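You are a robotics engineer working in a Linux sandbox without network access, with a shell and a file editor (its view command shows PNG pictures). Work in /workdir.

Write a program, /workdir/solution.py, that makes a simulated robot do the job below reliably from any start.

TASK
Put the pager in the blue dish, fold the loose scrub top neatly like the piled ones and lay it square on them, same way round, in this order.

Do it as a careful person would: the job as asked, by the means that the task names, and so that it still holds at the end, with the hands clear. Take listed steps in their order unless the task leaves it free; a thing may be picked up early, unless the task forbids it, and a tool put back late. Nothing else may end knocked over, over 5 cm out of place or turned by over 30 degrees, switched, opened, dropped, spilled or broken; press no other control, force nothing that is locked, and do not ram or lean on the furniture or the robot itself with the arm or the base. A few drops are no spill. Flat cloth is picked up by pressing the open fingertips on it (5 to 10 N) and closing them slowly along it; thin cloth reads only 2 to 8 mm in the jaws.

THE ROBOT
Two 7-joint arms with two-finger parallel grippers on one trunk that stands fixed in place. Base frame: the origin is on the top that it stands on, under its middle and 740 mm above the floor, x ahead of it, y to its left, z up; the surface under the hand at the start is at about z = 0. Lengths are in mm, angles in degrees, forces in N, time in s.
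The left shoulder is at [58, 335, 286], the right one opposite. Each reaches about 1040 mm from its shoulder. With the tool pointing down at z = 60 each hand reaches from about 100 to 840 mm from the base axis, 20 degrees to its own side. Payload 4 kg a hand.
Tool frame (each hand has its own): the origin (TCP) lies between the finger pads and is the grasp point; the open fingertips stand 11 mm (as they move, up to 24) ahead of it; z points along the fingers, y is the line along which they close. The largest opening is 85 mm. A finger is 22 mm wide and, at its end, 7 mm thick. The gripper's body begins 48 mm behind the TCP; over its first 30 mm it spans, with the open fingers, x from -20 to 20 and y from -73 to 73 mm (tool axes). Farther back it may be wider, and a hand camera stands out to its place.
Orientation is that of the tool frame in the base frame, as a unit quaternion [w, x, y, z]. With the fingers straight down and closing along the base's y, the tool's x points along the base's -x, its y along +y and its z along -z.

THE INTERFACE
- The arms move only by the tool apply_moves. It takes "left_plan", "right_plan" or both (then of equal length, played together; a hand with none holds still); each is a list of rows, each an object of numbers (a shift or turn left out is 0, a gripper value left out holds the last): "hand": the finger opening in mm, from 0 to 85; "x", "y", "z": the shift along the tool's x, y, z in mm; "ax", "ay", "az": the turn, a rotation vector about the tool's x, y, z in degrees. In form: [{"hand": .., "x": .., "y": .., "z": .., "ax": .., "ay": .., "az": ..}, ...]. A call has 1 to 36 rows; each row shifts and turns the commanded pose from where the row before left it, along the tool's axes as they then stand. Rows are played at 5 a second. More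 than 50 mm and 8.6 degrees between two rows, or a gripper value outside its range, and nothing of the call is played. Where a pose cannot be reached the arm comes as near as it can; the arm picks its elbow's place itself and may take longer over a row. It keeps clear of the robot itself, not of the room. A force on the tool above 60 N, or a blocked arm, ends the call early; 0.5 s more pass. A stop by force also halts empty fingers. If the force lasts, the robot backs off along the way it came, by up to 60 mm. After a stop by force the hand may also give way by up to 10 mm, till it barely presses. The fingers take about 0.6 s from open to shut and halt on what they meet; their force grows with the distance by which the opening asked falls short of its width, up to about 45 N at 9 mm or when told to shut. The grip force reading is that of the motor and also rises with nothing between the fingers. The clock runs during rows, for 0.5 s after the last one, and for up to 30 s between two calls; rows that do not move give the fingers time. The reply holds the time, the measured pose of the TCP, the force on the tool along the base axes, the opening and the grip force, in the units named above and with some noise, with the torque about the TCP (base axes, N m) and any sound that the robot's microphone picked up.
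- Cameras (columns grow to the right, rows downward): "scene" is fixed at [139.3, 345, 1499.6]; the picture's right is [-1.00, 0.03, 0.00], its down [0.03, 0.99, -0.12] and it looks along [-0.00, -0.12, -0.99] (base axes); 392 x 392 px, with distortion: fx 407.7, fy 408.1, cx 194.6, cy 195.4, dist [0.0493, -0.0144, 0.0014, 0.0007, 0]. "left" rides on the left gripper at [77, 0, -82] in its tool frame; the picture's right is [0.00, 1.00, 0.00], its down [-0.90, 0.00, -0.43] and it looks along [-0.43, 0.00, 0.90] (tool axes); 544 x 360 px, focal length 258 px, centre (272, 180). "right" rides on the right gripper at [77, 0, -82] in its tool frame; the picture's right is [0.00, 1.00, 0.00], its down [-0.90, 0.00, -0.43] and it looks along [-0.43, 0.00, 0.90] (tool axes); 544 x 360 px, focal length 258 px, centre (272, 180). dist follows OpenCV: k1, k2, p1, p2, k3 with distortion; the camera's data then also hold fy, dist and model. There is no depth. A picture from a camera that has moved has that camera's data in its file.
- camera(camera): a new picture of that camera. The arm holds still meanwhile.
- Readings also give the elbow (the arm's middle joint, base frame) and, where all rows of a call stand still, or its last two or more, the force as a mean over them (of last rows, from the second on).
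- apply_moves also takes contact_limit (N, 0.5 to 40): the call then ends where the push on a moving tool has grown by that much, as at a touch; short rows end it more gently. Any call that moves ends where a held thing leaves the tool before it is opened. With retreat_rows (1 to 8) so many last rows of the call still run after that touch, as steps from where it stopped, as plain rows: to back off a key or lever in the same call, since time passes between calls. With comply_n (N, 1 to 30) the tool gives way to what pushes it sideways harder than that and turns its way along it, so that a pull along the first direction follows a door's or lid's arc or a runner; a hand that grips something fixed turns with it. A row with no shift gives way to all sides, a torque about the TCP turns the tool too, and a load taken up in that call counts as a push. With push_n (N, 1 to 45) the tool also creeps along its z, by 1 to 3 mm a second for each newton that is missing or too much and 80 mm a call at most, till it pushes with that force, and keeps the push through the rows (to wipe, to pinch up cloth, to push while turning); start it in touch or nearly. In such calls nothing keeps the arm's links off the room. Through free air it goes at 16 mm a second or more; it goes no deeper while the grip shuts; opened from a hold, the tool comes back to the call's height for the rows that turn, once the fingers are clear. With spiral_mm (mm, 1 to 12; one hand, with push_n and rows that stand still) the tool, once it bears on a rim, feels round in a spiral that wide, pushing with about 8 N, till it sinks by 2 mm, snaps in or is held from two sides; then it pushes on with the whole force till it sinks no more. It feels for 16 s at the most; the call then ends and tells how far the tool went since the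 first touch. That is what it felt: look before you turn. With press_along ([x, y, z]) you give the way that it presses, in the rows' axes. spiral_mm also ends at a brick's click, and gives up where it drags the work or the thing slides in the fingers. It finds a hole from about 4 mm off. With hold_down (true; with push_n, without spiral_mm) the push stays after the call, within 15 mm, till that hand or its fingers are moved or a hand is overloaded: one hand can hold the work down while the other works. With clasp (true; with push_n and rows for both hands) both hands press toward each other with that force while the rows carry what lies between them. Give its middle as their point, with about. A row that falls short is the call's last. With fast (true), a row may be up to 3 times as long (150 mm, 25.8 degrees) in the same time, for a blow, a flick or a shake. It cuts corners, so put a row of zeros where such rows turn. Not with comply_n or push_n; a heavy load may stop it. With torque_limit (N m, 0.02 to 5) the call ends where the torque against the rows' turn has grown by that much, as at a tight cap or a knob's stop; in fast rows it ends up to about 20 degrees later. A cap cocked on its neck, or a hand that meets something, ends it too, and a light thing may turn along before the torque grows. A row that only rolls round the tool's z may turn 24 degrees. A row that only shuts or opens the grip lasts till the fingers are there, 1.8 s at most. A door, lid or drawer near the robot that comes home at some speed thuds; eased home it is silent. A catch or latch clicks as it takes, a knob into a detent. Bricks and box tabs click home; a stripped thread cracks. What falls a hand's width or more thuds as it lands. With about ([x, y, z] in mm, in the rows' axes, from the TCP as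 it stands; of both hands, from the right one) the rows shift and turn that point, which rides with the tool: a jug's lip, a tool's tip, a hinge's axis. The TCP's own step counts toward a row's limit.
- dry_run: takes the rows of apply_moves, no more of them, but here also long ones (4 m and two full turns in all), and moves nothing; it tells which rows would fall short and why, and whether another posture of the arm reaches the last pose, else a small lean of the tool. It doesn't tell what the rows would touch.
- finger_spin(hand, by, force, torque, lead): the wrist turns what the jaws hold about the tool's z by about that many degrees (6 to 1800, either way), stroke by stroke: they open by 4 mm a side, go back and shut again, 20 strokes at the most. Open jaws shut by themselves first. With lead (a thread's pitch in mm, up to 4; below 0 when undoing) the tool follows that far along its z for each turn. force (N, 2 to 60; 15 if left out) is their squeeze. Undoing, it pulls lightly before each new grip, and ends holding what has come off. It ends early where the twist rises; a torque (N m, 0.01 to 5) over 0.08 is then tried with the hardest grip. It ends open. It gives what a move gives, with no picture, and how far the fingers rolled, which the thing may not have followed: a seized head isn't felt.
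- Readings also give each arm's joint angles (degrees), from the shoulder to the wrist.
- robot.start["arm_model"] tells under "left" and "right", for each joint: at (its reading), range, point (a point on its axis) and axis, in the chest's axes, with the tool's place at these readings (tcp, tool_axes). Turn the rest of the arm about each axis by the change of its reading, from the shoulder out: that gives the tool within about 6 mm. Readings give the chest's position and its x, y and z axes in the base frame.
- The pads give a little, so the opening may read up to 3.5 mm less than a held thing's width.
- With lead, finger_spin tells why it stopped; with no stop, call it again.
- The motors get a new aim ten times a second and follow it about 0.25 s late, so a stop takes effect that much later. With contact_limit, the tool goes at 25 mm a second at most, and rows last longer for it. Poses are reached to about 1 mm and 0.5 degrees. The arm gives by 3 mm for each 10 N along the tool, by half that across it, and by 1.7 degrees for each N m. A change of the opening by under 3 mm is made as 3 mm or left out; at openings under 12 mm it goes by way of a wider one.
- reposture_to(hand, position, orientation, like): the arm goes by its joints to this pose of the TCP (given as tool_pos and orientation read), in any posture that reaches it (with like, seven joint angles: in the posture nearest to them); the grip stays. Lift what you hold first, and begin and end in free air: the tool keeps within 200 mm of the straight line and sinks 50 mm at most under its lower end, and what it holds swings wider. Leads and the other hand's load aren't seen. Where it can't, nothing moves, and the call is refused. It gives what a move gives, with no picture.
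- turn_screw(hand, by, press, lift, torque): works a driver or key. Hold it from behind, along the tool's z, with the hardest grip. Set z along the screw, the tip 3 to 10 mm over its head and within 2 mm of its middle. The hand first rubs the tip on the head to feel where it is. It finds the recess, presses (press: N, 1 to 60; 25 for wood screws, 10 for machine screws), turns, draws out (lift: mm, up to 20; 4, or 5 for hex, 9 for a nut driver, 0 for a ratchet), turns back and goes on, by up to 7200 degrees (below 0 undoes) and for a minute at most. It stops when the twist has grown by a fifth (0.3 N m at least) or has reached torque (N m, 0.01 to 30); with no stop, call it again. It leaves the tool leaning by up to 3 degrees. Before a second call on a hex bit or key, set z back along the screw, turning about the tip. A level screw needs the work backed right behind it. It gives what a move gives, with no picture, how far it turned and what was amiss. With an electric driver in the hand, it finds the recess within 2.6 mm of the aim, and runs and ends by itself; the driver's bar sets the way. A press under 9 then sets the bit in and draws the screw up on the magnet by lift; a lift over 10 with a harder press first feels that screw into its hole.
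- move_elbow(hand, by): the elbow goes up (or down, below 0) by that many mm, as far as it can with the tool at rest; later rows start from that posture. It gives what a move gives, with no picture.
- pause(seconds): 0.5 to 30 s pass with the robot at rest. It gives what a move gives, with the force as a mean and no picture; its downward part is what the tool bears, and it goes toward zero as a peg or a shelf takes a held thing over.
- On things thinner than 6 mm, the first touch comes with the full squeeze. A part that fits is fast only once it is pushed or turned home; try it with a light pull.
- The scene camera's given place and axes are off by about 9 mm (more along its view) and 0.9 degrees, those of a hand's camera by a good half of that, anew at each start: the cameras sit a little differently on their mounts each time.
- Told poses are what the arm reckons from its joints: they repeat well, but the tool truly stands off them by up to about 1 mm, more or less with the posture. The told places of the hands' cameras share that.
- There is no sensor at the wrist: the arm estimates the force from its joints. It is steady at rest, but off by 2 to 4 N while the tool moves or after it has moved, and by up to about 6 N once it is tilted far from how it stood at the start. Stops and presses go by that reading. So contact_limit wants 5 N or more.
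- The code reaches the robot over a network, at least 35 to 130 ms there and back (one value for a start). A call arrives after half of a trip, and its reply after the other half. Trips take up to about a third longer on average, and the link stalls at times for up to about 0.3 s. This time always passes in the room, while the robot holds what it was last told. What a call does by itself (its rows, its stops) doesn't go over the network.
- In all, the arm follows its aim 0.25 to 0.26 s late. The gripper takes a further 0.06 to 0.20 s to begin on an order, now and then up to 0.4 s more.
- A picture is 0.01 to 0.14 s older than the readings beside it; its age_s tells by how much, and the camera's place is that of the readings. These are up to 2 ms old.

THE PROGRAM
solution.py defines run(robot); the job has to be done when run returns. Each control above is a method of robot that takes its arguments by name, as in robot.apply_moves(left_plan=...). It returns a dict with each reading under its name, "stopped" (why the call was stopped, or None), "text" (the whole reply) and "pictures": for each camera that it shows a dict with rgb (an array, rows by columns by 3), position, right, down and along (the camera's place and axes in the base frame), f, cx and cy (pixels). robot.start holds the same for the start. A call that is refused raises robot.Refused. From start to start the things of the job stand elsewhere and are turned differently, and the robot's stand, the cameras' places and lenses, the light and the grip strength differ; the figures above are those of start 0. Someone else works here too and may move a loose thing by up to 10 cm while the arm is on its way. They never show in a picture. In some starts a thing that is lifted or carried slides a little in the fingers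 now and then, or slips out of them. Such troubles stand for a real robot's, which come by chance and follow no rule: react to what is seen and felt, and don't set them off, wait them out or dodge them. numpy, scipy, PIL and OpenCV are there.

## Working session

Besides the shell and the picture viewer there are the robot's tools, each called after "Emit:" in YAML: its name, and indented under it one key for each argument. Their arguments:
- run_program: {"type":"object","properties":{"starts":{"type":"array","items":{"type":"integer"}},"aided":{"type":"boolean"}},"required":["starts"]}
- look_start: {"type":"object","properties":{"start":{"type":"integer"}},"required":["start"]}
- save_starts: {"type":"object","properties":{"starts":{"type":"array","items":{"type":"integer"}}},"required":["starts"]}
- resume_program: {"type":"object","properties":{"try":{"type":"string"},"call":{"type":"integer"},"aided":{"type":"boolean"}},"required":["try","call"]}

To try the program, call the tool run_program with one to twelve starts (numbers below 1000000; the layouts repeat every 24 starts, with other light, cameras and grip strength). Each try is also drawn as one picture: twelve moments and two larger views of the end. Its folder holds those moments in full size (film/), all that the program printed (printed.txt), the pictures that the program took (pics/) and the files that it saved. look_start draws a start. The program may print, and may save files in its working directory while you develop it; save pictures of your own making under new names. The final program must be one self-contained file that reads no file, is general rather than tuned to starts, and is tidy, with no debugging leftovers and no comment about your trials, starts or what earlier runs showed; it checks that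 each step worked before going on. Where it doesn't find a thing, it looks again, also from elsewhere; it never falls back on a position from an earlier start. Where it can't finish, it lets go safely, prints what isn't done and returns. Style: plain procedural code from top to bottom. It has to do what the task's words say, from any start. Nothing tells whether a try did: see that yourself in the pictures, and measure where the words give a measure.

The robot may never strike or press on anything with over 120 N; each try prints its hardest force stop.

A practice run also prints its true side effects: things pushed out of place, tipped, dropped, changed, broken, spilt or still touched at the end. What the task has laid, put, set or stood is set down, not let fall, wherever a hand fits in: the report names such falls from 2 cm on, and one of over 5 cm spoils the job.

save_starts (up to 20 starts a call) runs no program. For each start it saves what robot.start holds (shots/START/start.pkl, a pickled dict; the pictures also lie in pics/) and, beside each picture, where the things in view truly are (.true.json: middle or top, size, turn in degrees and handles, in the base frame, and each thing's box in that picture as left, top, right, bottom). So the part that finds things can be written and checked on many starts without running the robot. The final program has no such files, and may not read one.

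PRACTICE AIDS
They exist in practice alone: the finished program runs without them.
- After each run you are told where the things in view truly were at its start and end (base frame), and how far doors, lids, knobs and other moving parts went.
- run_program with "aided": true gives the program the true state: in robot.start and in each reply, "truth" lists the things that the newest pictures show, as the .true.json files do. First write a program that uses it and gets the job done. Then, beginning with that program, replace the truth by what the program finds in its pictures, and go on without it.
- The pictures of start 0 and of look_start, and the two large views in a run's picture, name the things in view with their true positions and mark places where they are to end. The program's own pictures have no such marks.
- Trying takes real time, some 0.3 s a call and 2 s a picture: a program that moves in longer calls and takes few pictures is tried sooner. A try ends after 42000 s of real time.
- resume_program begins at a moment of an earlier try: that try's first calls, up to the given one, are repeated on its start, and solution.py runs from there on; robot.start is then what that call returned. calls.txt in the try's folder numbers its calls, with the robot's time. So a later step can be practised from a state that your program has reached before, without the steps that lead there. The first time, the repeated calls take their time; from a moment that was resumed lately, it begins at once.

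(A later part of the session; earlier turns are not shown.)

```bash
cd /workdir && cat src/d_steps.py src/z_debug.py
```

```text
# ---------------------------------------------------------------- looking

def look(hand):
    """A prepared picture from a hand's camera; the first ones also tell how it sits on its mount."""
    picture = state["robot"].camera(camera=hand)["pictures"][hand]
    dbg_look(hand, picture) #DBG
    pose, opening, errors = pose_of(hand), reading(hand, "width"), state["mount errors"][hand]
    if opening > 80 and len(errors) < 5:
        error = mount_error(picture, pose, opening)
        if error is not None:
            errors.append(error)
            dbg('  mount', hand, error * [1, 1, 1, 57.3]) #DBG
    return prepare(picture, pose, opening, np.median(errors, 0) if errors else np.zeros(4))


def hover(spots):
    """Brings the open hands to {hand: (xy, z, heading)}, unless they are there."""
    targets = {hand: aim(hand, xy, z, heading, 6 * unit(heading) * (z > 350)) for hand, (xy, z, heading) in spots.items()}
    if any(norm(target - aim_now(hand)) > 6 or reading(hand, "width") < 80 for hand, target in targets.items()):
        move({hand: [target] for hand, target in targets.items()}, opening=85)


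def seek(hand, name, spot, find):
    """Looks from (xy, z, heading) till find() sees the thing, from higher up and other sides if need be."""
    xy, z, heading = spot
    for higher, turn in ((0, 0), (100, -35), (min(300, 520 - z), 25)):
        hover({hand: (xy, z + higher, heading + turn)})
        found = find([look(hand)])
        if found is not None:
            return found
        dbg('  not seen:', name) #DBG
    raise Trouble(f"could not find {name}")


def easy_heading(hand, xy, heading):
    """This heading or its opposite, whichever winds the wrist less."""
    out = outward(hand, xy)
    return out + wrap(heading - out, 180)


def room(x, y):
    return to_base(state["room"], (x, y))


def in_room(xy):
    return to_local(state["room"], xy)


def facing(angle):
    return state["room"][1] + angle


def set_room(edge, pile):
    """The room's frame, from the table's edge and the pile."""
    side = to_local(edge, to_base(pile, PILE_OUTLINE))[:, 1].max() + 8
    state["room"], state["pile"] = (to_base(edge, (0, side)), edge[1]), pile


# ---------------------------------------------------------------- the steps

def survey():
    """Finds the table's edge, the pile, the loose top, the dish and the pager."""
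    finders = {"edge": find_table_edge,
               "pile": lambda pictures: find_pile(pictures, (450, 0), 850, 50),
               "top": lambda pictures: find_loose_top(pictures, (450, 0), 850),
               "dish": lambda pictures: find_dish(pictures, (450, 0), 850),
               "pager": lambda pictures: find_pager(pictures[-1:], (350, -200), 550)
               or find_pager(pictures[-2:-1], (350, 200), 550)}
    found = dict.fromkeys(finders)
    for spots in (((380, 300), (380, -300)), ((450, 50), (680, -470)), ((250, 600), (300, -100))):
        move({hand: [aim(hand, spot, 490, 0, (12, 0))] for hand, spot in zip(HANDS, spots)}, opening=85)
        pictures = [look(hand) for hand in HANDS]
        found = {name: found[name] or find(pictures) for name, find in finders.items()}
        if all(found.values()):
            state.update(found)
            set_room(found["edge"], found["pile"])
            dbg('survey', {k: (v[0].round().tolist(), round(v[1], 1)) for k, v in found.items()}) #DBG
            return
    raise Trouble("could not find the " + " or the ".join(name for name in found if not found[name]))


def locate_pager(hand, near):
    """The pager's frame as seen from right above it."""
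    for _ in range(4):
        pager = seek(hand, "the pager", (near[0], 150, easy_heading(hand, near[0], near[1])),
                     lambda pictures: find_pager(pictures, near[0], 1.1 * reading(hand, "tool_pos")[2]))
        dbg('  pager', pager[0], round(pager[1]), round(state['score'], 2)) #DBG
        if norm(pager[0] - pose_of(hand)[0][:2]) < 25 and pose_of(hand)[0][2] < 200:
            break
        near = pager
    return pager


def pick_pager(hand, pager):
    """Grips the pager across its width, with the fingertips just clear of what it lies on."""
    heading = easy_heading(hand, pager[0], pager[1])
    move({hand: [aim(hand, pager[0], z, heading, level=True) for z in (90, 50)]}, opening=70)
    move({hand: [aim(hand, pager[0], 22, heading, level=True)]}, 10, contact_limit=8)
    if state["reply"]["stopped"]:
        rise([hand], 5)
    set_opening([hand], 37)
    if abs(reading(hand, "width") - PAGER_SIZE[1]) > 6:
        raise Trouble("the fingers missed the pager")
    return pose_of(hand)[0][2]


def bring_pager(hand, grip_height):
    """Carries the pager low over the table and sets it down in the dish, wherever that now is."""
    start, dish, z = aim_now(hand), state["dish"], grip_height + 45
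    heading = easy_heading(hand, dish[0], dish[1] + 90)
    ys = in_room(start[:2])[1], in_room(dish[0])[1]
    way = [shifted(start, z=45)]
    if abs(ys[1] - ys[0]) > 250:
        way += [aim(hand, room(-150, y), z, turn) for y, turn in zip(np.linspace(*ys, 5)[[1, 3]], (start[3], heading))]
    move({hand: way + [aim(hand, dish[0], z, heading)]}, 35)
    seen = find_outline([look(hand)], "dish", rectangle(DISH_SIZE), dish, DISH_HEIGHT - 2)
    for higher in (130, 260):
        if seen is None:
            move({hand: [aim(hand, dish[0], z + higher, heading)]})
            seen = find_dish([look(hand)], dish[0], 300)
    if seen is None:
        raise Trouble("could not find the dish")
    state["dish"], heading = seen, heading + wrap(seen[1] + 90 - heading, 180)
    move({hand: [aim(hand, seen[0], height, heading, level=True) for height in (z, z - 12)]})
    move({hand: [aim(hand, seen[0], 22, heading, level=True)]}, 10, contact_limit=6)
    if reading(hand, "width") < PAGER_SIZE[1] - 6:
        raise Trouble("the pager slipped out of the fingers")
    dbg_status('set down') #DBG
    set_opening([hand], 62)
    rise([hand], 60)


def put_pager_in_dish():
    upright = np.zeros((1, 2))
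    hand = min(HANDS, key=lambda hand: sum(strain(hand, xyz(state[name][0], 25), upright)[0]
                                           for name in ("pager", "dish")))
    other = HANDS[hand == "left"]
    hover({other: (SHOULDER[other][:2] + (330, 150 if other == "left" else -150), 350, 0)})
    pager = state["pager"]
    for _ in range(7):
        pager = locate_pager(hand, pager)
        if norm(pager[0] - state["dish"][0]) < 200:
            state["dish"] = seek(hand, "the dish", (state["dish"][0], 220, aim_now(hand)[3]),
                                 lambda pictures: find_dish(pictures, state["dish"][0], 300))
            corners = to_local(state["dish"], to_base(pager, rectangle(PAGER_SIZE)))
            dbg('  in dish', abs(corners).max(0)) #DBG
            if np.all(abs(corners) < np.array(DISH_SIZE) / 2):
                return
        try:
            bring_pager(hand, pick_pager(hand, pager))
        except Trouble as trouble:
            print(f"Taking the pager anew: {trouble}.")
            let_go()
        now = aim_now(hand)
        pager = (now[:2], now[3])
    raise Trouble("the pager would not stay in the fingers")


def over_pile():
    return state["pile"][0], 440, state["pile"][1] - 90


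def locate_pile():
    pile = seek("right", "the pile", over_pile(),
                lambda pictures: find_pile(pictures, state["pile"][0], 420, state.get("pile height", 60) - 10))
    dbg('pile', pile[0], round(pile[1], 1)) #DBG
    return pile


def measure_pile():
    """Finds the pile's place and, by a light touch, its height; then leaves room for the hem."""
    set_room(state["edge"], locate_pile())
    xy, heading = state["pile"][0], aim_now("right")[3]
    move({"right": [aim("right", xy, 150, heading, level=True)]})
    move({"right": [aim("right", xy, 20, heading, level=True)]}, 10, contact_limit=7)
    state["pile height"] = aim_now("right")[2] - tip_height(aim_now("right"), 85)
    dbg_status('pile height %.1f' % state["pile height"]) #DBG
    rise(["right"], 150)
    gap = in_room(to_base(state["dish"], rectangle(DISH_SIZE)))[:, 1].min()
    state["hem y"] = float(np.clip(gap + HEM - COLLAR_TIP, *HEM_CLEARANCE))
    dbg('gap', round(gap), 'hem y', state["hem y"]) #DBG


def locate_shoulder():
    """The loose top's frame as seen from right above its flat shoulder."""
    top = state["top"]
    for _ in range(4):
        hover({"left": (to_base(top, (-55, -230)), 150, top[1] - 28)})
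        seen = find_outline([look("left")], "cloth", neck_outline(-330, -60), top, 3, 30)
        if seen is not None and norm(to_local(top, to_base(seen, (-55, -230))) - (-55, -230)) < 20:
            return seen
        middle = to_base(top, (-150, -50))
        top = seen or seek("left", "the loose top", (middle, 480, top[1]),
                           lambda pictures: find_loose_top(pictures, middle, 600))
    raise Trouble("could not find the loose top's shoulder")


def spread_top():
    """Lifts the top by a shoulder and the hem's corner on that side, and lays it out face up."""
    top = locate_shoulder()
    pinch({"left": (to_base(top, (shoulder_x(232) - 6.5, -232)), top[1] - 28)})
    carry({"left": [(to_base(top, (-70, -120)), 220, top[1] + 20)]})
    corner = seek("right", "the hem's corner", (to_base(top, (-145, -365)), 170, top[1] + 150),
                  lambda pictures: find_hem_corner(pictures, top))
    dbg('corner', corner[0], round(corner[1])) #DBG
    pinch({"right": (to_base(corner, (23, 23)), corner[1] + 90)}, height=-1)
    hem = state["hem y"] + 25
    neck = hem + 566
    left = [(-160, neck - 180, 330, 45), (-180, neck - 60, 500, 70), (-200, neck, 630, 70), (-310, neck, 600, 70),
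            (-430, neck, 480, 70), (-285, neck, 340, 70), (15, neck, 40, 70)]
    right = [(-200, hem + 60, 250, 130), (-190, hem + 25, 500, 100), (-200, hem, 630, 90), (-310, hem, 600, 90),
             (-430, hem, 480, 90), (-285, hem, 340, 90), (10, hem, 40, 90)]
    carry({hand: [(room(x, y), z, facing(turn)) for x, y, z, turn in way] for hand, way in zip(HANDS, (left, right))})
    release(facing(0), dict.fromkeys(HANDS, 5), 40, 0)
    state["body"] = (room(-197, neck + 60), facing(90))


def look_at_top(right, left, find_hem):
    """Looks at both ends of the top as it lies along the table.

    Gives the picture of the neck, the neck's frame and what find_hem() sees in the body's frame.
    """
    body = state["body"]
    spots = {"left": (to_base(body, (-60, -30)), 280, body[1]), "right": (to_base(body, (HEM + 60, -30)), 280, body[1])}
    hover(spots)

    def find_neck(pictures):
        neck = find_outline(pictures, "cloth", neck_outline(right, left), body, 4)
        return neck and (pictures, neck)

    pictures, neck = seek("left", "the collar", spots["left"], find_neck)
    state["body"] = (neck[0], facing(90))
    dbg('neck', neck[0], round(neck[1] - facing(90), 1)) #DBG
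    return pictures, neck, seek("right", "the hem", spots["right"], find_hem)


def hem_near(pictures, y):
    """The hem's edge at y of the body's frame; its usual place if it touches the pile."""
    hem = edge_point(pictures, state["body"], (HEM, y), 180, z=3)
    return np.array([HEM, y]) if hem is None and in_room(to_base(state["body"], (HEM, y)))[1] < 25 else hem


def turn_over():
    """Lifts the top by its far fold line and lays it face down toward the robot, that side folded in."""
    _, neck, hem = look_at_top(-150, 150, lambda pictures: hem_near(pictures, -160))
    spots = to_base(neck, (shoulder_x(152) - 18, -152)), to_base(state["body"], hem + (22, 0))
    dbg('hem', hem, 'spots', spots) #DBG
    pinch({hand: (spot, facing(90)) for hand, spot in zip(HANDS, spots)})
    right = state["hem y"] + 25
    left = right + 597
    way = [(-70, 100), (-100, 540), (50, 520), (50, 400), (-150, 300), (NEAR_FOLD_X + 70, 110), (NEAR_FOLD_X, 33)]
    carry({hand: [(room(x, y), z, facing(90)) for x, z in way] for hand, y in zip(HANDS, (left, right))})
    release(facing(180), dict.fromkeys(HANDS, 20), 36, 0)
    state["body"] = (room(NEAR_FOLD_X + 135, left + 32), facing(90))


def fold_far_side():
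    """Folds the far side in by its sleeve and the hem's corner."""
    pictures, neck, (near, far) = look_at_top(-250, 60, lambda pictures: find_strip_end(pictures, state["body"], (125, 255)))
    body = state["body"]
    reach = min(-in_room(neck[0])[0] - 20, 300)
    sleeve = edge_point(pictures, body, (shoulder_x(reach - 15), 15 - reach), 0, 20, 3)
    fold = edge_point(pictures, body, (-100, 138), 90)
    if sleeve is None or fold is None:
        raise Trouble("the top does not lie flat")
    half = np.clip(SHOULDER_WIDTH - fold[1] - 6, 132, 148)
    spots = {"left": np.array([sleeve[0] - 36, -reach]), "right": far + (22, 22)}
    travels = {"left": 2 * (reach - half - 23), "right": 2 * (near[1] - far[1] - 22 - HEM_WIDTH - 17)}
    dbg('near', near, 'far', far, 'fold', fold, 'sleeve', sleeve, 'reach', reach, 'travels', travels) #DBG
    pinch({hand: (to_base(body, spot), body[1]) for hand, spot in spots.items()}, height=0)
    ways = {}
    for hand, spot in spots.items():
        radius = (travels[hand] - 18) / 2
        arc = [(18 + radius * (1 - c), 29 + 0.9 * radius * s) for c, s in map(unit, range(30, 180, 30))]
        ways[hand] = [(to_base(body, spot + (0, y)), z, body[1]) for y, z in arc + [(travels[hand], 36)]]
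    carry(ways, 25)
    release(facing(180), {"left": 35, "right": 25}, 36, 0)


def look_at_strip():
    """The hem's corners of the top folded lengthwise, after a check of its width."""
    halves = (SHOULDER_WIDTH / 2,) * 2
    pictures, _, corners = look_at_top(-110, 110, lambda pictures: find_strip_end(pictures, state["body"], halves))
    sides = [edge_point(pictures, state["body"], (-150, side * halves[0]), side * 90, 160) for side in (1, -1)]
    dbg('strip', corners, sides, [edge_point(pictures, state["body"], (x, -141), -90, 8) for x in (-40, -70, -100, -130)]) #DBG
    if any(side is None for side in sides) or corners[0][1] - corners[1][1] > HEM_WIDTH + 45:
        raise Trouble("the sides did not stay folded")
    return corners


def press_and_slide(ways, z, push):
    """Presses the open fingertips lightly on the cloth at height z and slides it along {hand: [(xy, heading), ...]}."""
    paths = {}
    for hand, way in ways.items():
        aims = [aim(hand, xy, z + 19, heading, level=True) for xy, heading in way]
        paths[hand] = [shifted(target, -19 * orientation(target[3], target[4:])[:2, 2], tip_height(target, 60) - 19)
                       for target in aims]
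    move({hand: [shifted(path[0], z=75)] for hand, path in paths.items()}, opening=60)
    move({hand: [shifted(path[0], z=10), path[0]] for hand, path in paths.items()}, 25)
    play({hand: path[:1] * 3 + path for hand, path in paths.items()}, push_n=push)
    dbg_status('slid') #DBG
    rise(ways)


def fold_across():
    """Draws the strip toward the pile by its hem, and folds the hem over to the shoulders."""
    near, far = look_at_strip()
    body = state["body"]
    spots = {"left": far + (15, 5), "right": near + (15, -5)}
    hover({hand: (to_base(body, spot), 200, facing(0)) for hand, spot in spots.items()})
    pinch({hand: (to_base(body, spot), facing(0)) for hand, spot in spots.items()}, 42, 3, facing(90), 4)
    dbg_peek() #DBG
    half = (spots["right"][1] - spots["left"][1]) / 2 - 2

    def ways(frame, way):
        return {hand: [(to_base(frame, (x, side * half)), 24 + z, frame[1] - 90) for x, z in way]
                for hand, side in zip(HANDS, (-1, 1))}

    hem = (to_base(body, (spots["left"] + spots["right"]) / 2), facing(90))
    carry(ways(hem, [(27, 80), (57, 200), (-23, 260), (-133, 260), (22, 280), (110, 265)]))
    guess = (to_base(hem, (402 - COLLAR_TIP, 0)), facing(90))
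    pictures = [look(hand) for hand in HANDS]
    neck = find_outline(pictures, "cloth", neck_outline(-125, 125), guess, 4) or guess
    neck = (neck[0], facing(90))
    sides = [edge_point(pictures, neck, (-110, side * SHOULDER_WIDTH / 2), side * 90, 100) for side in (1, -1)]
    middle = 0 if any(side is None for side in sides) else (sides[0][1] + sides[1][1]) / 2
    dbg('mid-arc', neck[0], sides) #DBG
    tips = (to_base(neck, (COLLAR_TIP, middle)), facing(90))
    carry(ways(tips, [(-215, 200), (-152, 110), (-120, 18)]))
    release(tips[1], dict.fromkeys(HANDS, 50))
    state["packet"] = (to_base(tips, (-PILE_SIZE[0] / 2, 0)), tips[1])


def turn_packet():
    """Slides the folded top round so that both hands reach its collar."""
    (start, angle), end = state["packet"], (room(-232, 245), facing(40))
    frames = [(start + (end[0] - start) * share, angle + (end[1] - angle) * share) for share in np.linspace(0, 1, 11)]
    press_and_slide({"left": [(to_base(frame, (85, 0)), frame[1]) for frame in frames],
                     "right": [(to_base(frame, (-130, 0)), frame[1]) for frame in frames]}, 17, 4)
    state["packet"] = end


def lay_on_pile():
    """Takes the folded top by its shoulders and lays it on the pile, which turns it face up."""
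    guess = state["packet"]
    spot = (guess[0], 440, guess[1] - 90)
    hover({"left": spot, "right": over_pile()})
    pile = locate_pile()
    packet, length, outline = seek("left", "the folded top", spot, lambda pictures: find_packet(pictures, guess))
    band = outline[(outline[:, 0] < -50) & (outline[:, 0] > -90), 1]
    ys = {"left": band.max() - 22, "right": band.min() + 22}
    edge = np.mean([outline[abs(outline[:, 1] - y) < 11, 0].max() for y in ys.values()]) + 3
    opening = 82
    dbg('packet', packet, 'length', length, 'ys', ys, 'edge', edge, 'opening', opening) #DBG
    spots = {hand: (to_base(packet, (edge - opening / 2, y)), packet[1] - 90) for hand, y in ys.items()}
    hover({hand: (xy, 200, heading) for hand, (xy, heading) in spots.items()})
    pinch(spots, opening, 5, packet[1] + 180, 10, 32)
    dbg_peek() #DBG
    hang = length + edge - opening

    def ways(frame, way):
        return {hand: [(to_base(frame, (x, ys[hand])), 24 + z, frame[1] - 90) for x, z in way] for hand in HANDS}

    held = (to_base(packet, (edge - opening / 2 - 32, 0)), packet[1])
    carry(ways(held, [(-10, 60), (-60, 190), (-150, 310), (-180, 410)]))
    dbg_peek() #DBG
    fold = (to_base(pile, (PILE_OUTLINE[0][0], 0)), pile[1] + 180)
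    between = ((to_base(held, (-180, 0)) + fold[0]) / 2, held[1] + wrap(fold[1] - held[1]) / 2)
    carry(ways(between, [(0, 430)]))
    height = state["pile height"]
    carry(ways(fold, [(x, z + height) for x, z in ((35, hang + 70), (35, hang + 25), (25, hang - 10), (-25, hang - 55),
                                                  (-120, hang - 130), (70 - hang, 85), (-hang, 14))]), 30)
    dbg_peek() #DBG
    release(pile[1], dict.fromkeys(HANDS, 75), 40, 4)
    state["pile"] = pile


def check_result():
    """Looks whether the top lies square on the pile, lettering up."""
    pile, z = state["pile"], state["pile height"] + 25
    hover({"left": (room(-200, 400), 300, facing(0)), "right": over_pile()})
    middle, angle = seek("right", "the lettering", over_pile(), lambda pictures: lettering(pictures, pile[0], 200, z))
    dbg('lettering', to_local(pile, middle), wrap(angle - pile[1] - 90, 180)) #DBG


def let_go():
    """Lowers what the hands hold till it rests, opens them and lifts them clear."""
    holding = [hand for hand in HANDS if 0.3 < reading(hand, "width") < PAGER_SIZE[1] + 6]
    if holding:
        move({hand: [shifted(aim_now(hand), z=min(0, 26 - aim_now(hand)[2]))] for hand in holding}, contact_limit=8)
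    low = [hand for hand in HANDS if aim_now(hand)[2] < 200]
    if low or holding:
        set_opening(set(low + holding), 62)
        rise(set(low + holding), 100)


STEPS = [("finding the things", survey), ("putting the pager in the dish", put_pager_in_dish),
         ("measuring the pile", measure_pile), ("spreading the top", spread_top),
         ("turning it over", turn_over), ("folding its far side", fold_far_side),
         ("folding it across", fold_across), ("turning the packet", turn_packet),
         ("laying it on the pile", lay_on_pile), ("checking that it lies square", check_result)]


def run(robot):
    state.update({"robot": robot, "reply": robot.start, "mount errors": {hand: [] for hand in HANDS}})
    first = dbg_begin(robot) #DBG
    for index, (_, step) in enumerate(STEPS):
        if dbg_step(index, first): continue #DBG
        try:
            step()
        except (Trouble, robot.Refused) as trouble:
            print(f"Stopped: {trouble}. Not done: {', '.join(name for name, _ in STEPS[index:])}.")
            try:
                let_go()
            except (Trouble, robot.Refused) as trouble:
                print(f"Could not clear the hands: {trouble}.")
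            return
    print("The pager is in the dish and the folded top lies on the pile.")


# dev only
import os, pickle, time
np.set_printoptions(precision=1, suppress=True, linewidth=200)
RESUME = None  #RESUME
D = {"t0": time.time(), "n": 0, "truth": None}
def fmt(a):
    if isinstance(a, (float, np.floating)): return '%.4g' % a
    if isinstance(a, dict): return '{' + ', '.join(f'{k}: {fmt(v)}' for k, v in a.items()) + '}'
    if isinstance(a, (list, tuple)): return '(' + ' '.join(map(fmt, a)) + ')'
    return str(a)
def dbg(*a):
    with open('log.txt', 'a') as f: print(*map(fmt, a), file=f)
def dbg_status(tag):
    r = state["reply"]
    dbg(' ', tag, 't=%.0f/%.0f' % (r['time_s'], time.time() - D['t0']), r['stopped'] and 'STOP' or '', *[f"|{h[0]} {[round(v) for v in r[h+'_tool_pos']]} w{r[h+'_width']} F{[round(v) for v in r[h+'_contact_force']]}" for h in HANDS])
def dbg_call(paths, first, options):
    if state["reply"]["stopped"]: dbg('   STOPPED', state["reply"]["stopped"][:90])
    for h, p in paths.items():
        t = p[min(len(p), first + 36) - 1]; pos, R = pose_of(h)
        e = norm(pos - t[:3]); a = np.degrees(Rotation.from_matrix(R.T @ orientation(t[3], t[4:])).magnitude())
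        if (e > 6.5 or a > 2.5) and not options: dbg('   SHORT', h, round(e, 1), round(a, 1), t.round(), reading(h, 'joint angles'))
def dbg_truth():
    for t in D["truth"] or []:
        if t['name'] == 'teal scrub top' and t['centre'] != D.get('last'):
            f = lambda a: [int(v) for v in a]; c = t['own_corners']; D['last'] = t['centre']
            dbg('   TRUE H-', f(c[0]), 'H+', f(c[1]), 'T+', f(c[2]), 'T-', f(c[3]), 'neck', f(t['neck']), 'top', t['top_z'])
def dbg_look(hand, picture):
    dbg_truth()
    pickle.dump((picture, pose_of(hand), reading(hand, 'width'), state["mount errors"][hand]), open('look%02d_%d_%s.pkl' % (D['n'], D['step'], hand[0]), 'wb')); D['n'] += 1
def dbg_peek():
    for hand in HANDS:
        p = state["robot"].camera(camera=hand)["pictures"][hand]; dbg_truth()
        cv2.imwrite('peek%02d_%d_%s.png' % (D['n'], D['step'], hand[0]), p['rgb'][:, :, ::-1]); D['n'] += 1
class Spy:
    def __init__(s, robot): s.robot = robot; s.Refused = robot.Refused; s.calls = 0
    def __getattr__(s, name):
        def call(**k):
            s.calls += 1; r = getattr(s.robot, name)(**k)
            if name == 'camera': D["truth"] = r.get('truth')
            return r
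        return call
def dbg_begin(robot):
    state["robot"] = Spy(robot)
    if not RESUME or robot.start.get('time_s', 9) < 1: return 0
    state.update(pickle.load(open(f'/workdir/runs/{RESUME[0]}/state{RESUME[1]}.pk', 'rb')))
    state["reply"] = robot.start if 'left_tool_pos' in robot.start else robot.pause(seconds=0.5)
    return RESUME[1]
def dbg_step(index, first):
    if index < first: return True
    D['step'] = index
    pickle.dump({k: v for k, v in state.items() if k not in ('robot', 'reply')}, open(f'state{index}.pk', 'wb'))
    dbg('==', index, STEPS[index][0], 'calls', state["robot"].calls, 't=%.0f/%.0f' % (state["reply"]['time_s'], time.time() - D['t0']))
```

Emit:
run_program:
  starts: [28]
  aided: true

```text
start 28: the program ran to its end; ended at 218 s after 97 calls; force stops 0; side effects: none; picture: runs/023_start28/film.png
truly, at the start (base frame, mm): pager middle [280.0, -105.0, 10.0], turned 110.0 degrees; dish top [384.0, 651.0, 4.0], turned 117.0 degrees; teal scrub top middle [327.0, 241.0, 7.0], its own corners (two of the hem, then the upper outer ends) [[579.0, 374.0, 2.0], [370.0, -76.0, 2.0], [387.0, -66.0, 5.0], [279.0, 303.0, 9.0]], the middle of its top edge [513.0, 298.0, 6.0], 49% lying open; blue dish middle [384.0, 651.0, 13.0], turned 117.0 degrees; folded teal scrub top middle [358.0, -318.0, 49.0], turned 99.0 degrees
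truly, at the end (base frame, mm): pager middle [383.0, 648.0, 14.0], turned -63.0 degrees; dish top [384.0, 651.0, 4.0], turned 117.0 degrees; teal scrub top middle [366.0, -303.0, 73.0], its own corners (two of the hem, then the upper outer ends) [[247.0, -366.0, 66.0], [220.0, -278.0, 70.0], [363.0, -338.0, 80.0], [302.0, -387.0, 68.0]], the middle of its top edge [215.0, -301.0, 73.0], 26% lying open; folded teal scrub top middle [358.0, -318.0, 49.0], turned 99.0 degrees; folded teal scrub top middle [350.0, -317.0, 29.0], turned 100.0 degrees; folded teal scrub top middle [345.0, -327.0, 9.0], turned 97.0 degrees
The pager is in the dish and the folded top lies on the pile.
```

Emit:
resume_program:
  try: "022_start25"
  call: 85
  aided: true

```text
start 25: the program ran to its end; ended at 217 s after 20 calls; force stops 0; side effects: none; picture: runs/024_start25/film.png
truly, at the start (base frame, mm): pager middle [182.0, -93.0, 10.0], turned 125.0 degrees; dish top [234.0, 628.0, 4.0], turned 78.0 degrees; teal scrub top middle [327.0, 242.0, 7.0], its own corners (two of the hem, then the upper outer ends) [[578.0, 374.0, 2.0], [370.0, -76.0, 2.0], [387.0, -66.0, 5.0], [279.0, 303.0, 9.0]], the middle of its top edge [513.0, 298.0, 6.0], 49% lying open; blue dish middle [234.0, 628.0, 13.0], turned 78.0 degrees; folded teal scrub top middle [379.0, -333.0, 49.0], turned 93.0 degrees; folded teal scrub top middle [370.0, -333.0, 29.0], turned 94.0 degrees; folded teal scrub top middle [364.0, -336.0, 9.0], turned 91.0 degrees
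truly, at the end (base frame, mm): teal scrub top middle [402.0, -331.0, 72.0], its own corners (two of the hem, then the upper outer ends) [[258.0, -386.0, 70.0], [279.0, -230.0, 71.0], [361.0, -363.0, 76.0], [343.0, -415.0, 68.0]], the middle of its top edge [238.0, -364.0, 61.0], 27% lying open; folded teal scrub top middle [379.0, -333.0, 49.0], turned 93.0 degrees; folded teal scrub top middle [370.0, -333.0, 29.0], turned 94.0 degrees; folded teal scrub top middle [364.0, -336.0, 9.0], turned 91.0 degrees; long red sample tube middle [497.0, -545.0, 59.0], turned 90.0 degrees
The pager is in the dish and the folded top lies on the pile.
```

```bash
cd /workdir && cat runs/023_start28/log.txt | cut -c1-220; echo ------; cat runs/024_start25/log.txt | cut -c1-220; ls -la --time-style=full-iso runs/023_start28/log.txt runs/024_start25/log.txt runs/024_start25/state8.pk runs/023_start28/state0.pk
```

```text
== 0 finding the things calls 0 t=0/0
   TRUE H- (579 374 2) H+ (370 -76 2) T+ (387 -66 5) T- (279 303 9) neck (513 298 6) top 48
  mount left [-5.1 -2.3 -1.  -0.2]
  mount right [-1.2 -3.5  4.7  0.6]
survey {edge: ((606 0) 0), pile: ((365 -313) 189.4), top: ((522 296) -1.3), dish: ((388 656) 26.6), pager: ((288 -103) 109.5)}
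== 1 putting the pager in the dish calls 3 t=6/6
  mount left [-4.8 -1.1 -0.2 -0.4]
  pager [ 281.2 -108.8] 110 0.85
  outline dish moved [-7.9  0.4] 0 share 0.78
   STOPPED stopped in row 4 (left hand): the force on the tool changed by as much as was asked; the c
  set down t=31/28 STOP |l [381, 652, 26] w46.0 F[-1, -2, -1] |r [389, -485, 350] w85.1 F[0, -2, 1]
  mount left [-3.4 -2.6 -1.6 -0.2]
  pager [381.9 646.9] 297 0.83
  mount left [-3.2 -2.9 -1.6  0.1]
  in dish [25.9 38.9]
== 2 measuring the pile calls 20 t=36/32
  mount right [-1.3 -1.8  5.4  0.6]
pile [ 353.1 -309.9] 189.3
   STOPPED stopped in row 10 (right hand): the force on the tool changed by as much as was asked; the
  pile height 58.2 t=48/40 STOP |l [381, 652, 220] w85.1 F[0, 0, -2] |r [353, -309, 69] w85.1 F[0, -1, 2]
gap 702 hem y 38
== 3 spreading the top calls 25 t=49/42
  mount left [-6.4 -4.8 -3.8 -3.2]
  outline cloth moved [-0.1 -2.7] 0.5 share 0.98
  pinch t=65/146  |l [459, 61, 26] w5.9 F[-1, 0, 8] |r [352, -309, 220] w85.1 F[1, 0, 2]
  carried t=68/174  |l [451, 174, 215] w5.3 F[-1, 0, -2] |r [352, -309, 220] w85.1 F[1, 0, 2]
   TRUE H- (581 363 2) H+ (375 -74 2) T+ (463 145 67) T- (281 299 10) neck (513 288 21) top 203
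  mount right [-2.8 -1.7  5.3  0.3]
  outline cloth moved [-1.3 -1.6] 0.5 share 1
corner [373.1 -71.9] 65
  pinch t=79/316  |l [451, 174, 215] w5.3 F[-1, 0, -2] |r [364, -40, 26] w5.3 F[1, -1, 7]
  carried t=91/430  |l [620, 494, 39] w3.3 F[-3, -1, 0] |r [617, -72, 40] w4.8 F[0, 0, 2]
== 4 turning it over calls 39 t=96/447
   TRUE H- (252 -121 2) H+ (625 -94 -42) T+ (531 447 1) T- (360 415 1) neck (396 551 2) top 26
  outline cloth moved [-0.5 14.1] -0.8 share 1
neck [394.9 554.1] -0.8
  mount right [-1.7 -1.9  4.9  0.4]
hem [-648.5 -160. ] spots ([546.3 513.6] [554.9 -72.4])
  pinch t=109/544  |l [548, 514, 26] w4.8 F[-2, 1, 7] |r [555, -71, 26] w5.3 F[-2, -1, 8]
  carried t=119/641  |l [168, 526, 33] w4.8 F[0, -1, -1] |r [168, -72, 34] w5.3 F[0, -2, 3]
== 5 folding its far side calls 49 t=124/669
   TRUE H- (541 -110 13) H+ (251 -101 20) T+ (373 446 6) T- (628 435 -42) neck (299 559 2) top 20
  outline cloth moved [3.6 4.6] 2.6 share 0.96
neck [298.4 561.1] 2.6
  mount right [-1.4 -1.3  5.4  0.6]
near [-655.5  139.5] far [-668.5 -241.5] fold [-100.   139.5] sleeve [ -69.2 -272.6] reach 287.6 travels {left: 256.2, right: 136}
  pinch t=134/737  |l [588, 456, 26] w3.3 F[-2, 0, 7] |r [519, -84, 26] w4.4 F[0, 1, 8]
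  carried t=138/836  |l [328, 456, 34] w3.3 F[0, -1, 2] |r [381, -86, 35] w4.4 F[0, -2, 4]
== 6 folding it across calls 58 t=141/877
   TRUE H- (376 -108 27) H+ (266 -105 20) T+ (381 443 5) T- (382 468 12) neck (310 559 2) top 27
  outline cloth moved [ 0.  -8.8] 1.4 share 1
neck [307.2 561.1] 1.4
strip ([-660.5  133.5] [-669.5 -134.5]) ([-150.  134.] [-150.  -133.5]) ([ -40.  -130.5] [ -70.  -131.5] [-100.  -131.5] [-130.  -133.5])
  pinch t=156/996  |l [440, -95, 27] w6.8 F[-1, 0, 7] |r [181, -86, 28] w7.3 F[0, -2, 7]
   TRUE H- (367 -123 14) H+ (251 -115 29) T+ (385 430 5) T- (386 454 13) neck (314 548 2) top 32
  carried t=162/1068  |l [435, 21, 284] w5.3 F[-2, -1, -2] |r [181, 21, 287] w7.3 F[0, -1, 1]
   TRUE H- (356 28 287) H+ (252 7 292) T+ (363 170 5) T- (365 194 13) neck (293 287 2) top 292
  outline cloth moved [-6.1 10.8] -0.2 share 0.93
mid-arc [296.9 287. ] ([-110.   139.5] [-110.  -128.5])
  carried t=164/1102  |l [417, 187, 41] w5.3 F[-1, 0, -1] |r [164, 188, 42] w7.3 F[-1, 0, 2]
== 7 turning the packet calls 73 t=169/1144
  slid t=178/1206  |l [441, 165, 26] w60.5 F[-3, 0, 4] |r [274, 27, 30] w60.1 F[0, -3, 2]
== 8 laying it on the pile calls 77 t=178/1217
   TRUE H- (489 161 9) H+ (418 243 7) T+ (454 96 5) T- (473 112 9) neck (488 228 2) top 45
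pile [ 353.5 -311.3] 189.3
  packet L 366 W 270 272
packet ([499.8 239.1] 45.47) length 366.4 ys {left: 116.6, right: -117.1} edge -18.27 opening 82
  pinch t=193/1294  |l [358, 258, 32] w10.8 F[1, 1, 6] |r [521, 96, 33] w9.2 F[-1, 0, 7]
   TRUE H- (474 145 34) H+ (401 230 30) T+ (456 98 5) T- (473 114 9) neck (455 195 7) top 44
  carried t=197/1367  |l [229, 128, 431] w9.7 F[0, -1, -2] |r [394, -37, 429] w8.8 F[-1, -1, 0]
   TRUE H- (341 10 426) H+ (270 96 428) T+ (359 15 326) T- (361 -1 376) neck (324 64 403) top 436
   TRUE H- (341 10 427) H+ (270 96 428) T+ (359 15 326) T- (361 -1 376) neck (324 64 403) top 436
  carried t=200/1409  |l [366, -14, 455] w9.2 F[-2, -1, -2] |r [475, -222, 455] w8.8 F[-1, 0, 1]
  carried t=206/1513  |l [252, -210, 102] w9.9 F[3, 0, 7] |r [289, -441, 98] w8.8 F[3, 1, 6]
   TRUE H- (267 -369 96) H+ (262 -262 96) T+ (376 -337 81) T- (312 -387 66) neck (294 -318 84) top 106
   SHORT left 8.3 0.2 [ 174. -224.  119.  -81.   -0.   -0.] (61.1 49.5 -34.1 76 28.4 62.7 -17.5)
== 9 checking that it lies square calls 95 t=212/1619
   TRUE H- (247 -366 66) H+ (220 -278 70) T+ (363 -338 80) T- (302 -387 68) neck (215 -301 73) top 106
lettering [  0.4 -92.4] 5.641
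------
== 8 laying it on the pile calls 0 t=178/1283
   TRUE H- (497 124 8) H+ (356 222 11) T+ (451 91 5) T- (468 69 10) neck (495 178 2) top 40
pile [ 377.8 -331.2] 183.4
  packet L 365 W 274 275
packet ([496.3 204.2] 45.41) length 364.7 ys {left: 118.6, right: -117.5} edge -19.12 opening 82
  pinch t=193/1376  |l [351, 224, 32] w8.8 F[3, 1, 7] |r [518, 60, 33] w8.3 F[0, 2, 9]
   TRUE H- (487 114 34) H+ (353 214 6) T+ (451 93 5) T- (468 70 8) neck (465 149 9) top 46
  carried t=198/1473  |l [221, 93, 430] w8.3 F[1, 0, -2] |r [389, -71, 429] w7.7 F[0, 0, -1]
   TRUE H- (354 -17 429) H+ (225 87 404) T+ (337 -20 347) T- (355 -46 369) neck (332 16 398) top 437
   TRUE H- (354 -17 429) H+ (225 87 404) T+ (337 -20 347) T- (355 -46 369) neck (332 16 398) top 437
  carried t=200/1531  |l [383, -48, 453] w8.3 F[1, 1, -1] |r [480, -263, 453] w7.7 F[-1, 2, -1]
  carried t=206/1662  |l [290, -219, 101] w8.0 F[3, -1, 4] |r [305, -453, 98] w7.7 F[4, 2, 5]
   TRUE H- (305 -387 104) H+ (290 -229 75) T+ (365 -362 79) T- (346 -416 67) neck (321 -351 86) top 110
== 9 checking that it lies square calls 18 t=211/1775
   TRUE H- (258 -386 70) H+ (279 -230 71) T+ (361 -363 76) T- (343 -415 68) neck (238 -364 61) top 100
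lettering [-12.1 -65. ] 6.187
-rw-r--r-- 1 agent agent 5264 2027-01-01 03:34:58.732325489 +0000 runs/023_start28/log.txt
-rw-r--r-- 1 agent agent   53 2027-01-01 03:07:54.566092868 +0000 runs/023_start28/state0.pk
-rw-r--r-- 1 agent agent 1241 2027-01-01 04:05:40.360403166 +0000 runs/024_start25/log.txt
-rw-r--r-- 1 agent agent 1503 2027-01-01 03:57:19.116382024 +0000 runs/024_start25/state8.pk
```

View /workdir/runs/023_start28/film.png

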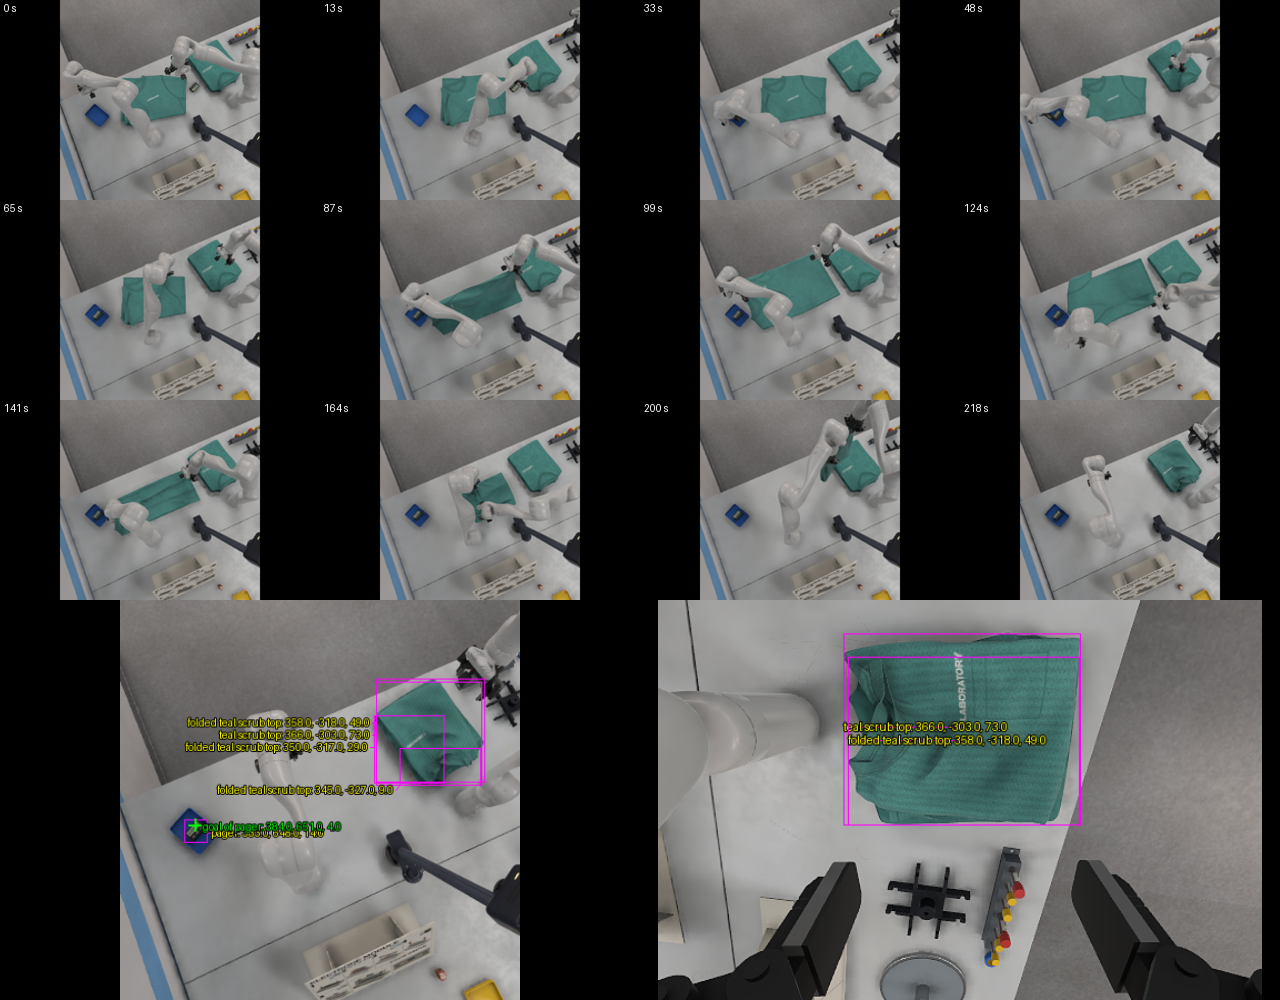

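View /workdir/runs/024_start25/film.png

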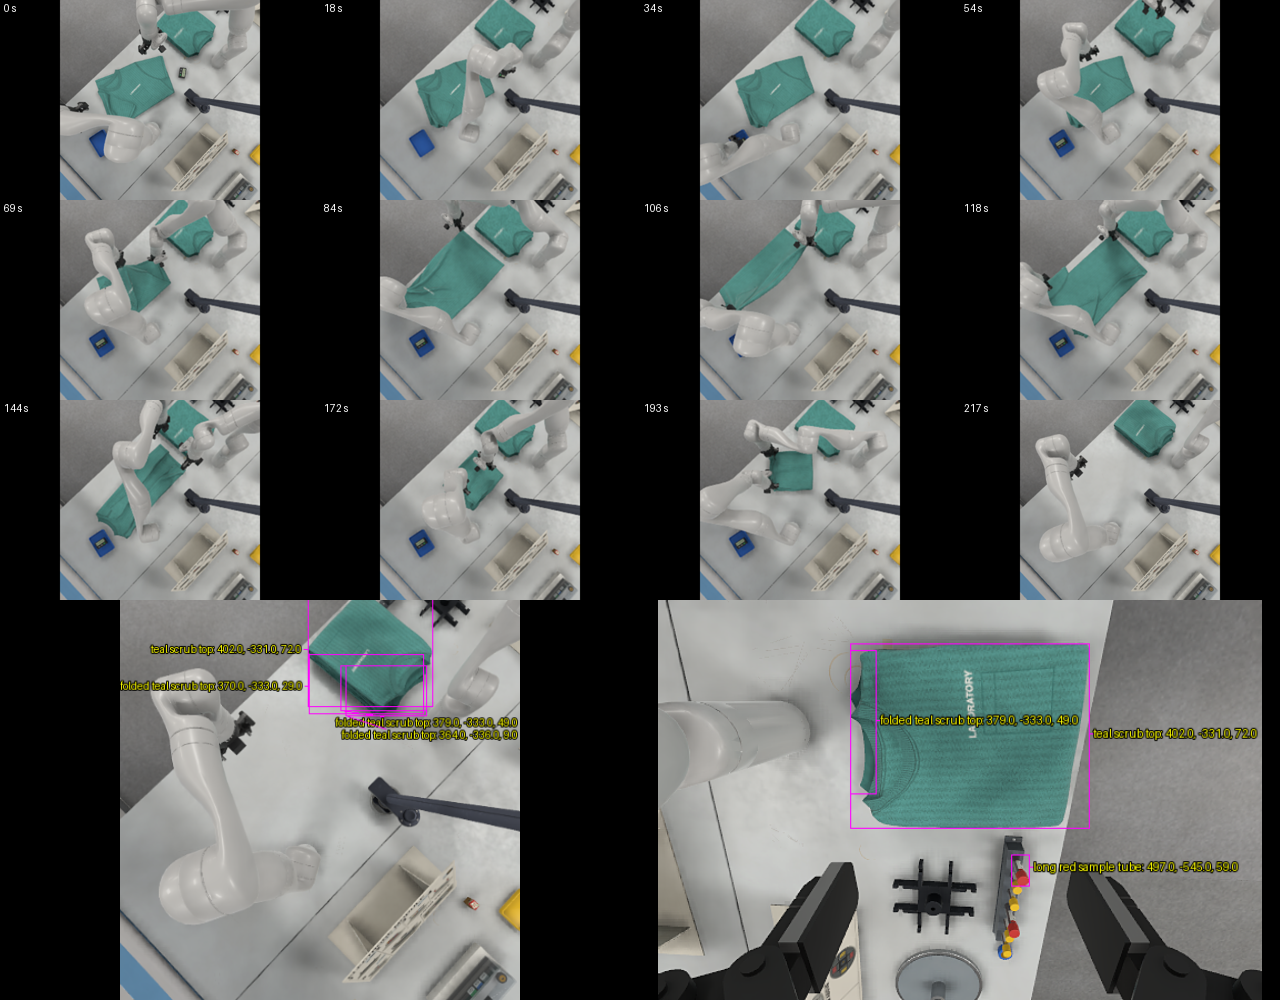

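```bash
cd /workdir && ls runs/023_start28 runs/023_start28/film runs/024_start25 | tr '\n' ' '; cat dev/tile.py; cat dev/stage.py; cat runs/023_start28/calls.txt | tail -25 | cut -c1-150
```

```text
runs/023_start28: calls.txt film film.png log.txt look00_0_l.pkl look01_0_r.pkl look02_1_l.pkl look03_1_l.pkl look04_1_l.pkl look05_1_l.pkl look06_2_r.pkl look07_3_l.pkl look08_3_r.pkl look09_4_l.pkl look10_4_r.pkl look11_5_l.pkl look12_5_r.pkl look13_6_l.pkl look14_6_r.pkl look17_6_l.pkl look18_6_r.pkl look19_8_r.pkl look20_8_l.pkl look27_9_r.pkl peek15_6_l.png peek16_6_r.png peek21_8_l.png peek22_8_r.png peek23_8_l.png peek24_8_r.png peek25_8_l.png peek26_8_r.png pics printed.txt solution.py state0.pk state1.pk state2.pk state3.pk state4.pk state5.pk state6.pk state7.pk state8.pk state9.pk  runs/023_start28/film: 00_0s.png 01_13s.png 02_33s.png 03_48s.png 04_65s.png 05_87s.png 06_99s.png 07_124s.png 08_141s.png 09_164s.png 10_200s.png 11_218s.png  runs/024_start25: calls.txt film film.png log.txt look00_8_r.pkl look01_8_l.pkl look08_9_r.pkl peek02_8_l.png peek03_8_r.png peek04_8_l.png peek05_8_r.png peek06_8_l.png peek07_8_r.png pics printed.txt solution.py state8.pk state9.pk import sys,cv2,numpy as np
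out=sys.argv[1];cols=int(sys.argv[2]);sc=float(sys.argv[3])
ims=[cv2.imread(f) for f in sys.argv[4:]]
ims=[cv2.resize(i,None,fx=sc,fy=sc,interpolation=cv2.INTER_CUBIC if sc>1 else cv2.INTER_AREA) for i in ims]
H=max(i.shape[0] for i in ims);W=max(i.shape[1] for i in ims)
R=(len(ims)+cols-1)//cols
o=np.zeros((R*H,cols*W,3),np.uint8)
for k,i in enumerate(ims):
    y,x=k//cols*H,k%cols*W
    o[y:y+i.shape[0],x:x+i.shape[1]]=i
    cv2.putText(o,sys.argv[4+k].split('/')[-1][:-4],(x+3,y+14),0,0.45,(0,0,255),1)
cv2.imwrite(out,o)
"""stage.py RUN [RUN2..] -> dev/t.png: plan views of the looks of steps given in env S"""
exec(open('/workdir/dev/off.py').read())
def planrgb(P,box,z,res):
    x0,x1,y0,y1=box; X,Y=np.meshgrid(np.arange(x0,x1,res),np.arange(y0,y1,res),indexing='ij'); cells=np.stack([X,Y],-1)
    out=np.zeros(X.shape+(3,),'u1'); best=np.full(X.shape,1e9)
    for p in P:
        px=project(p,np.concatenate([cells,np.full(X.shape+(1,),float(z))],-1)).astype('f4')
        im=cv2.remap(p['rgb'],px[...,0],px[...,1],cv2.INTER_CUBIC).astype('f4'); m=p['cloth']>0.5
        if m.sum()>500: im=im*135/np.median(p['rgb'][...,1][m])
        ok=np.isfinite(sample([p],'light',cells,z)); d=np.linalg.norm(cells-p['position'][:2],axis=2)+1e4*~ok
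        use=(d<best)&(im.sum(2)>0); out[use]=np.clip(im,0,255)[use][:,::-1]; best=np.where(use,d,best)
    for x in range(int(np.ceil(x0/100))*100,int(x1),100):
        for y in range(int(np.ceil(y0/100))*100,int(y1),100): cv2.drawMarker(out,(int((y-y0)/res),int((x-x0)/res)),(0,0,255),cv2.MARKER_CROSS,7,1)
        cv2.putText(out,str(x),(0,int((x-x0)/res)+4),0,.4,(0,255,255),1)
    for y in range(int(np.ceil(y0/100))*100,int(y1),100): cv2.putText(out,str(y),(int((y-y0)/res)-10,10),0,.4,(0,255,255),1)
    return out
def looks(run,step): return [lookpic(f) for f in sorted(glob.glob(f'/workdir/runs/{run}/look*_{step}_*.pkl'))]
def pad(ims,axis):
    n=max(i.shape[1-axis] for i in ims)
    return np.concatenate([np.pad(i,[(0,(n-i.shape[0])*axis),(0,(n-i.shape[1])*(1-axis)),(0,0)]) for i in ims],axis)
if __name__=='__main__':
    cols=[]; res=float(os.environ.get('RES',1.4))
    for run in sys.argv[1:]:
        col=[]
        for st in os.environ.get('S','4 5 6 e').split():
            if st=='e':
                a,b=looks(run,8),looks(run,9); row=[]
                if len(a)>1: row.append(planrgb(a[1:2],(110,620,-170,330),12,res*1.2))
                if b: row.append(planrgb(b[-1:],(110,620,-530,-90),75,res*1.2))
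                if row: col.append(pad(row,1))
            else:
                P=looks(run,st[0]); P=P[2:4] if st.endswith('b') else P[:2]
                if P: col.append(planrgb(P,(120,630 if st[0]<'6' else 500,-200,600),5,res))
        cols.append(pad(col,0))
    cv2.imwrite('/workdir/dev/t.png',pad(cols,1))
73 168.7 s apply_moves
74 172.1 s apply_moves
75 173.5 s apply_moves
76 177.5 s apply_moves
77 178.5 s apply_moves
78 182.4 s apply_moves
79 182.4 s camera
80 182.6 s camera
81 188.0 s apply_moves
82 189.9 s apply_moves
83 193.1 s apply_moves
84 193.1 s camera
85 193.2 s camera
86 197.3 s apply_moves
87 197.4 s camera
88 197.5 s camera
89 200.1 s apply_moves
90 206.3 s apply_moves
91 206.4 s camera
92 206.4 s camera
93 209.3 s apply_moves
94 211.4 s apply_moves
95 212.5 s apply_moves
96 218.1 s apply_moves
97 218.1 s camera
```

```bash
cd /workdir && python3 dev/tile.py dev/t.png 3 0.9 runs/023_start28/peek*_8_*.png
```

```text
(no output)
```

View /workdir/dev/t.png

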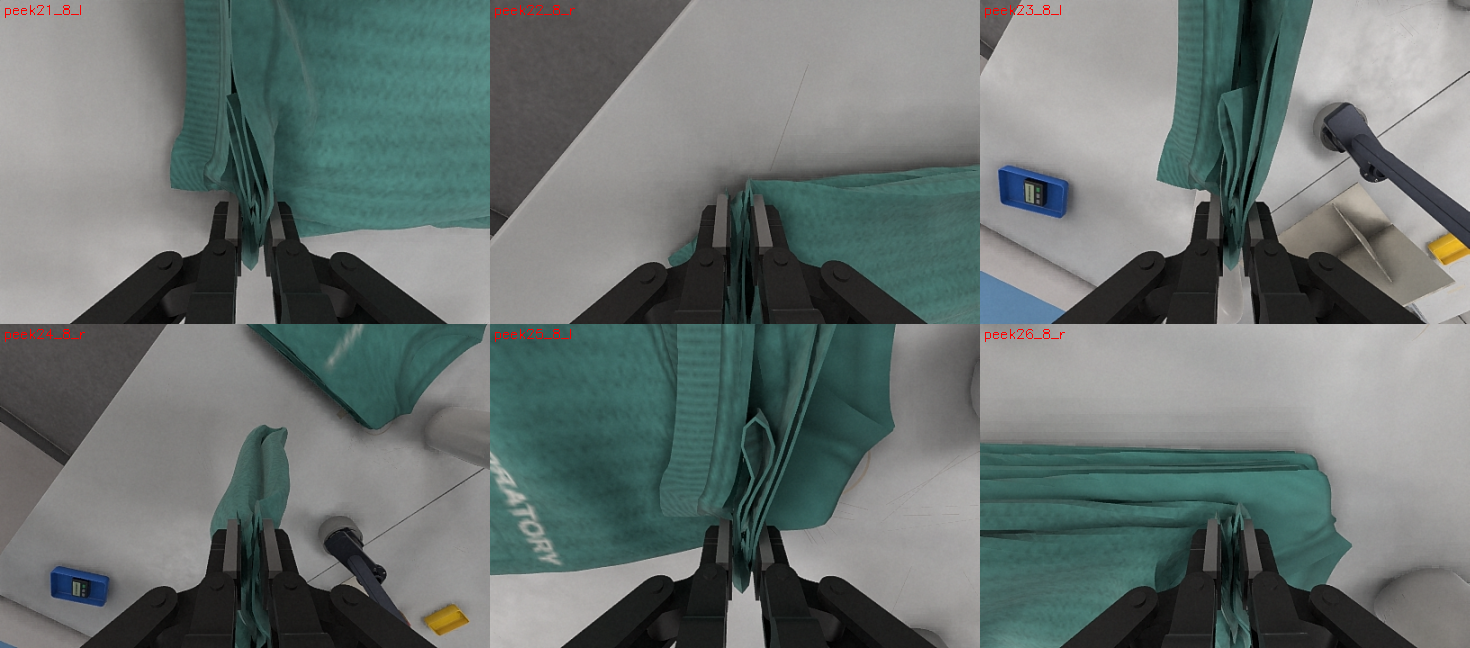

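```bash
cd /workdir && S="6 e" RES=0.9 python3 dev/stage.py 023_start28 && cp dev/t.png dev/t1.png; ls runs/023_start28/pics | tail -4; python3 dev/tile.py dev/t2.png 2 1.4 runs/023_start28/pics/$(ls runs/023_start28/pics | grep png | tail -1) runs/024_start25/pics/$(ls runs/024_start25/pics | grep png | tail -1)
```

```text
116_right.json
116_right.png
122_right.json
122_right.png
```

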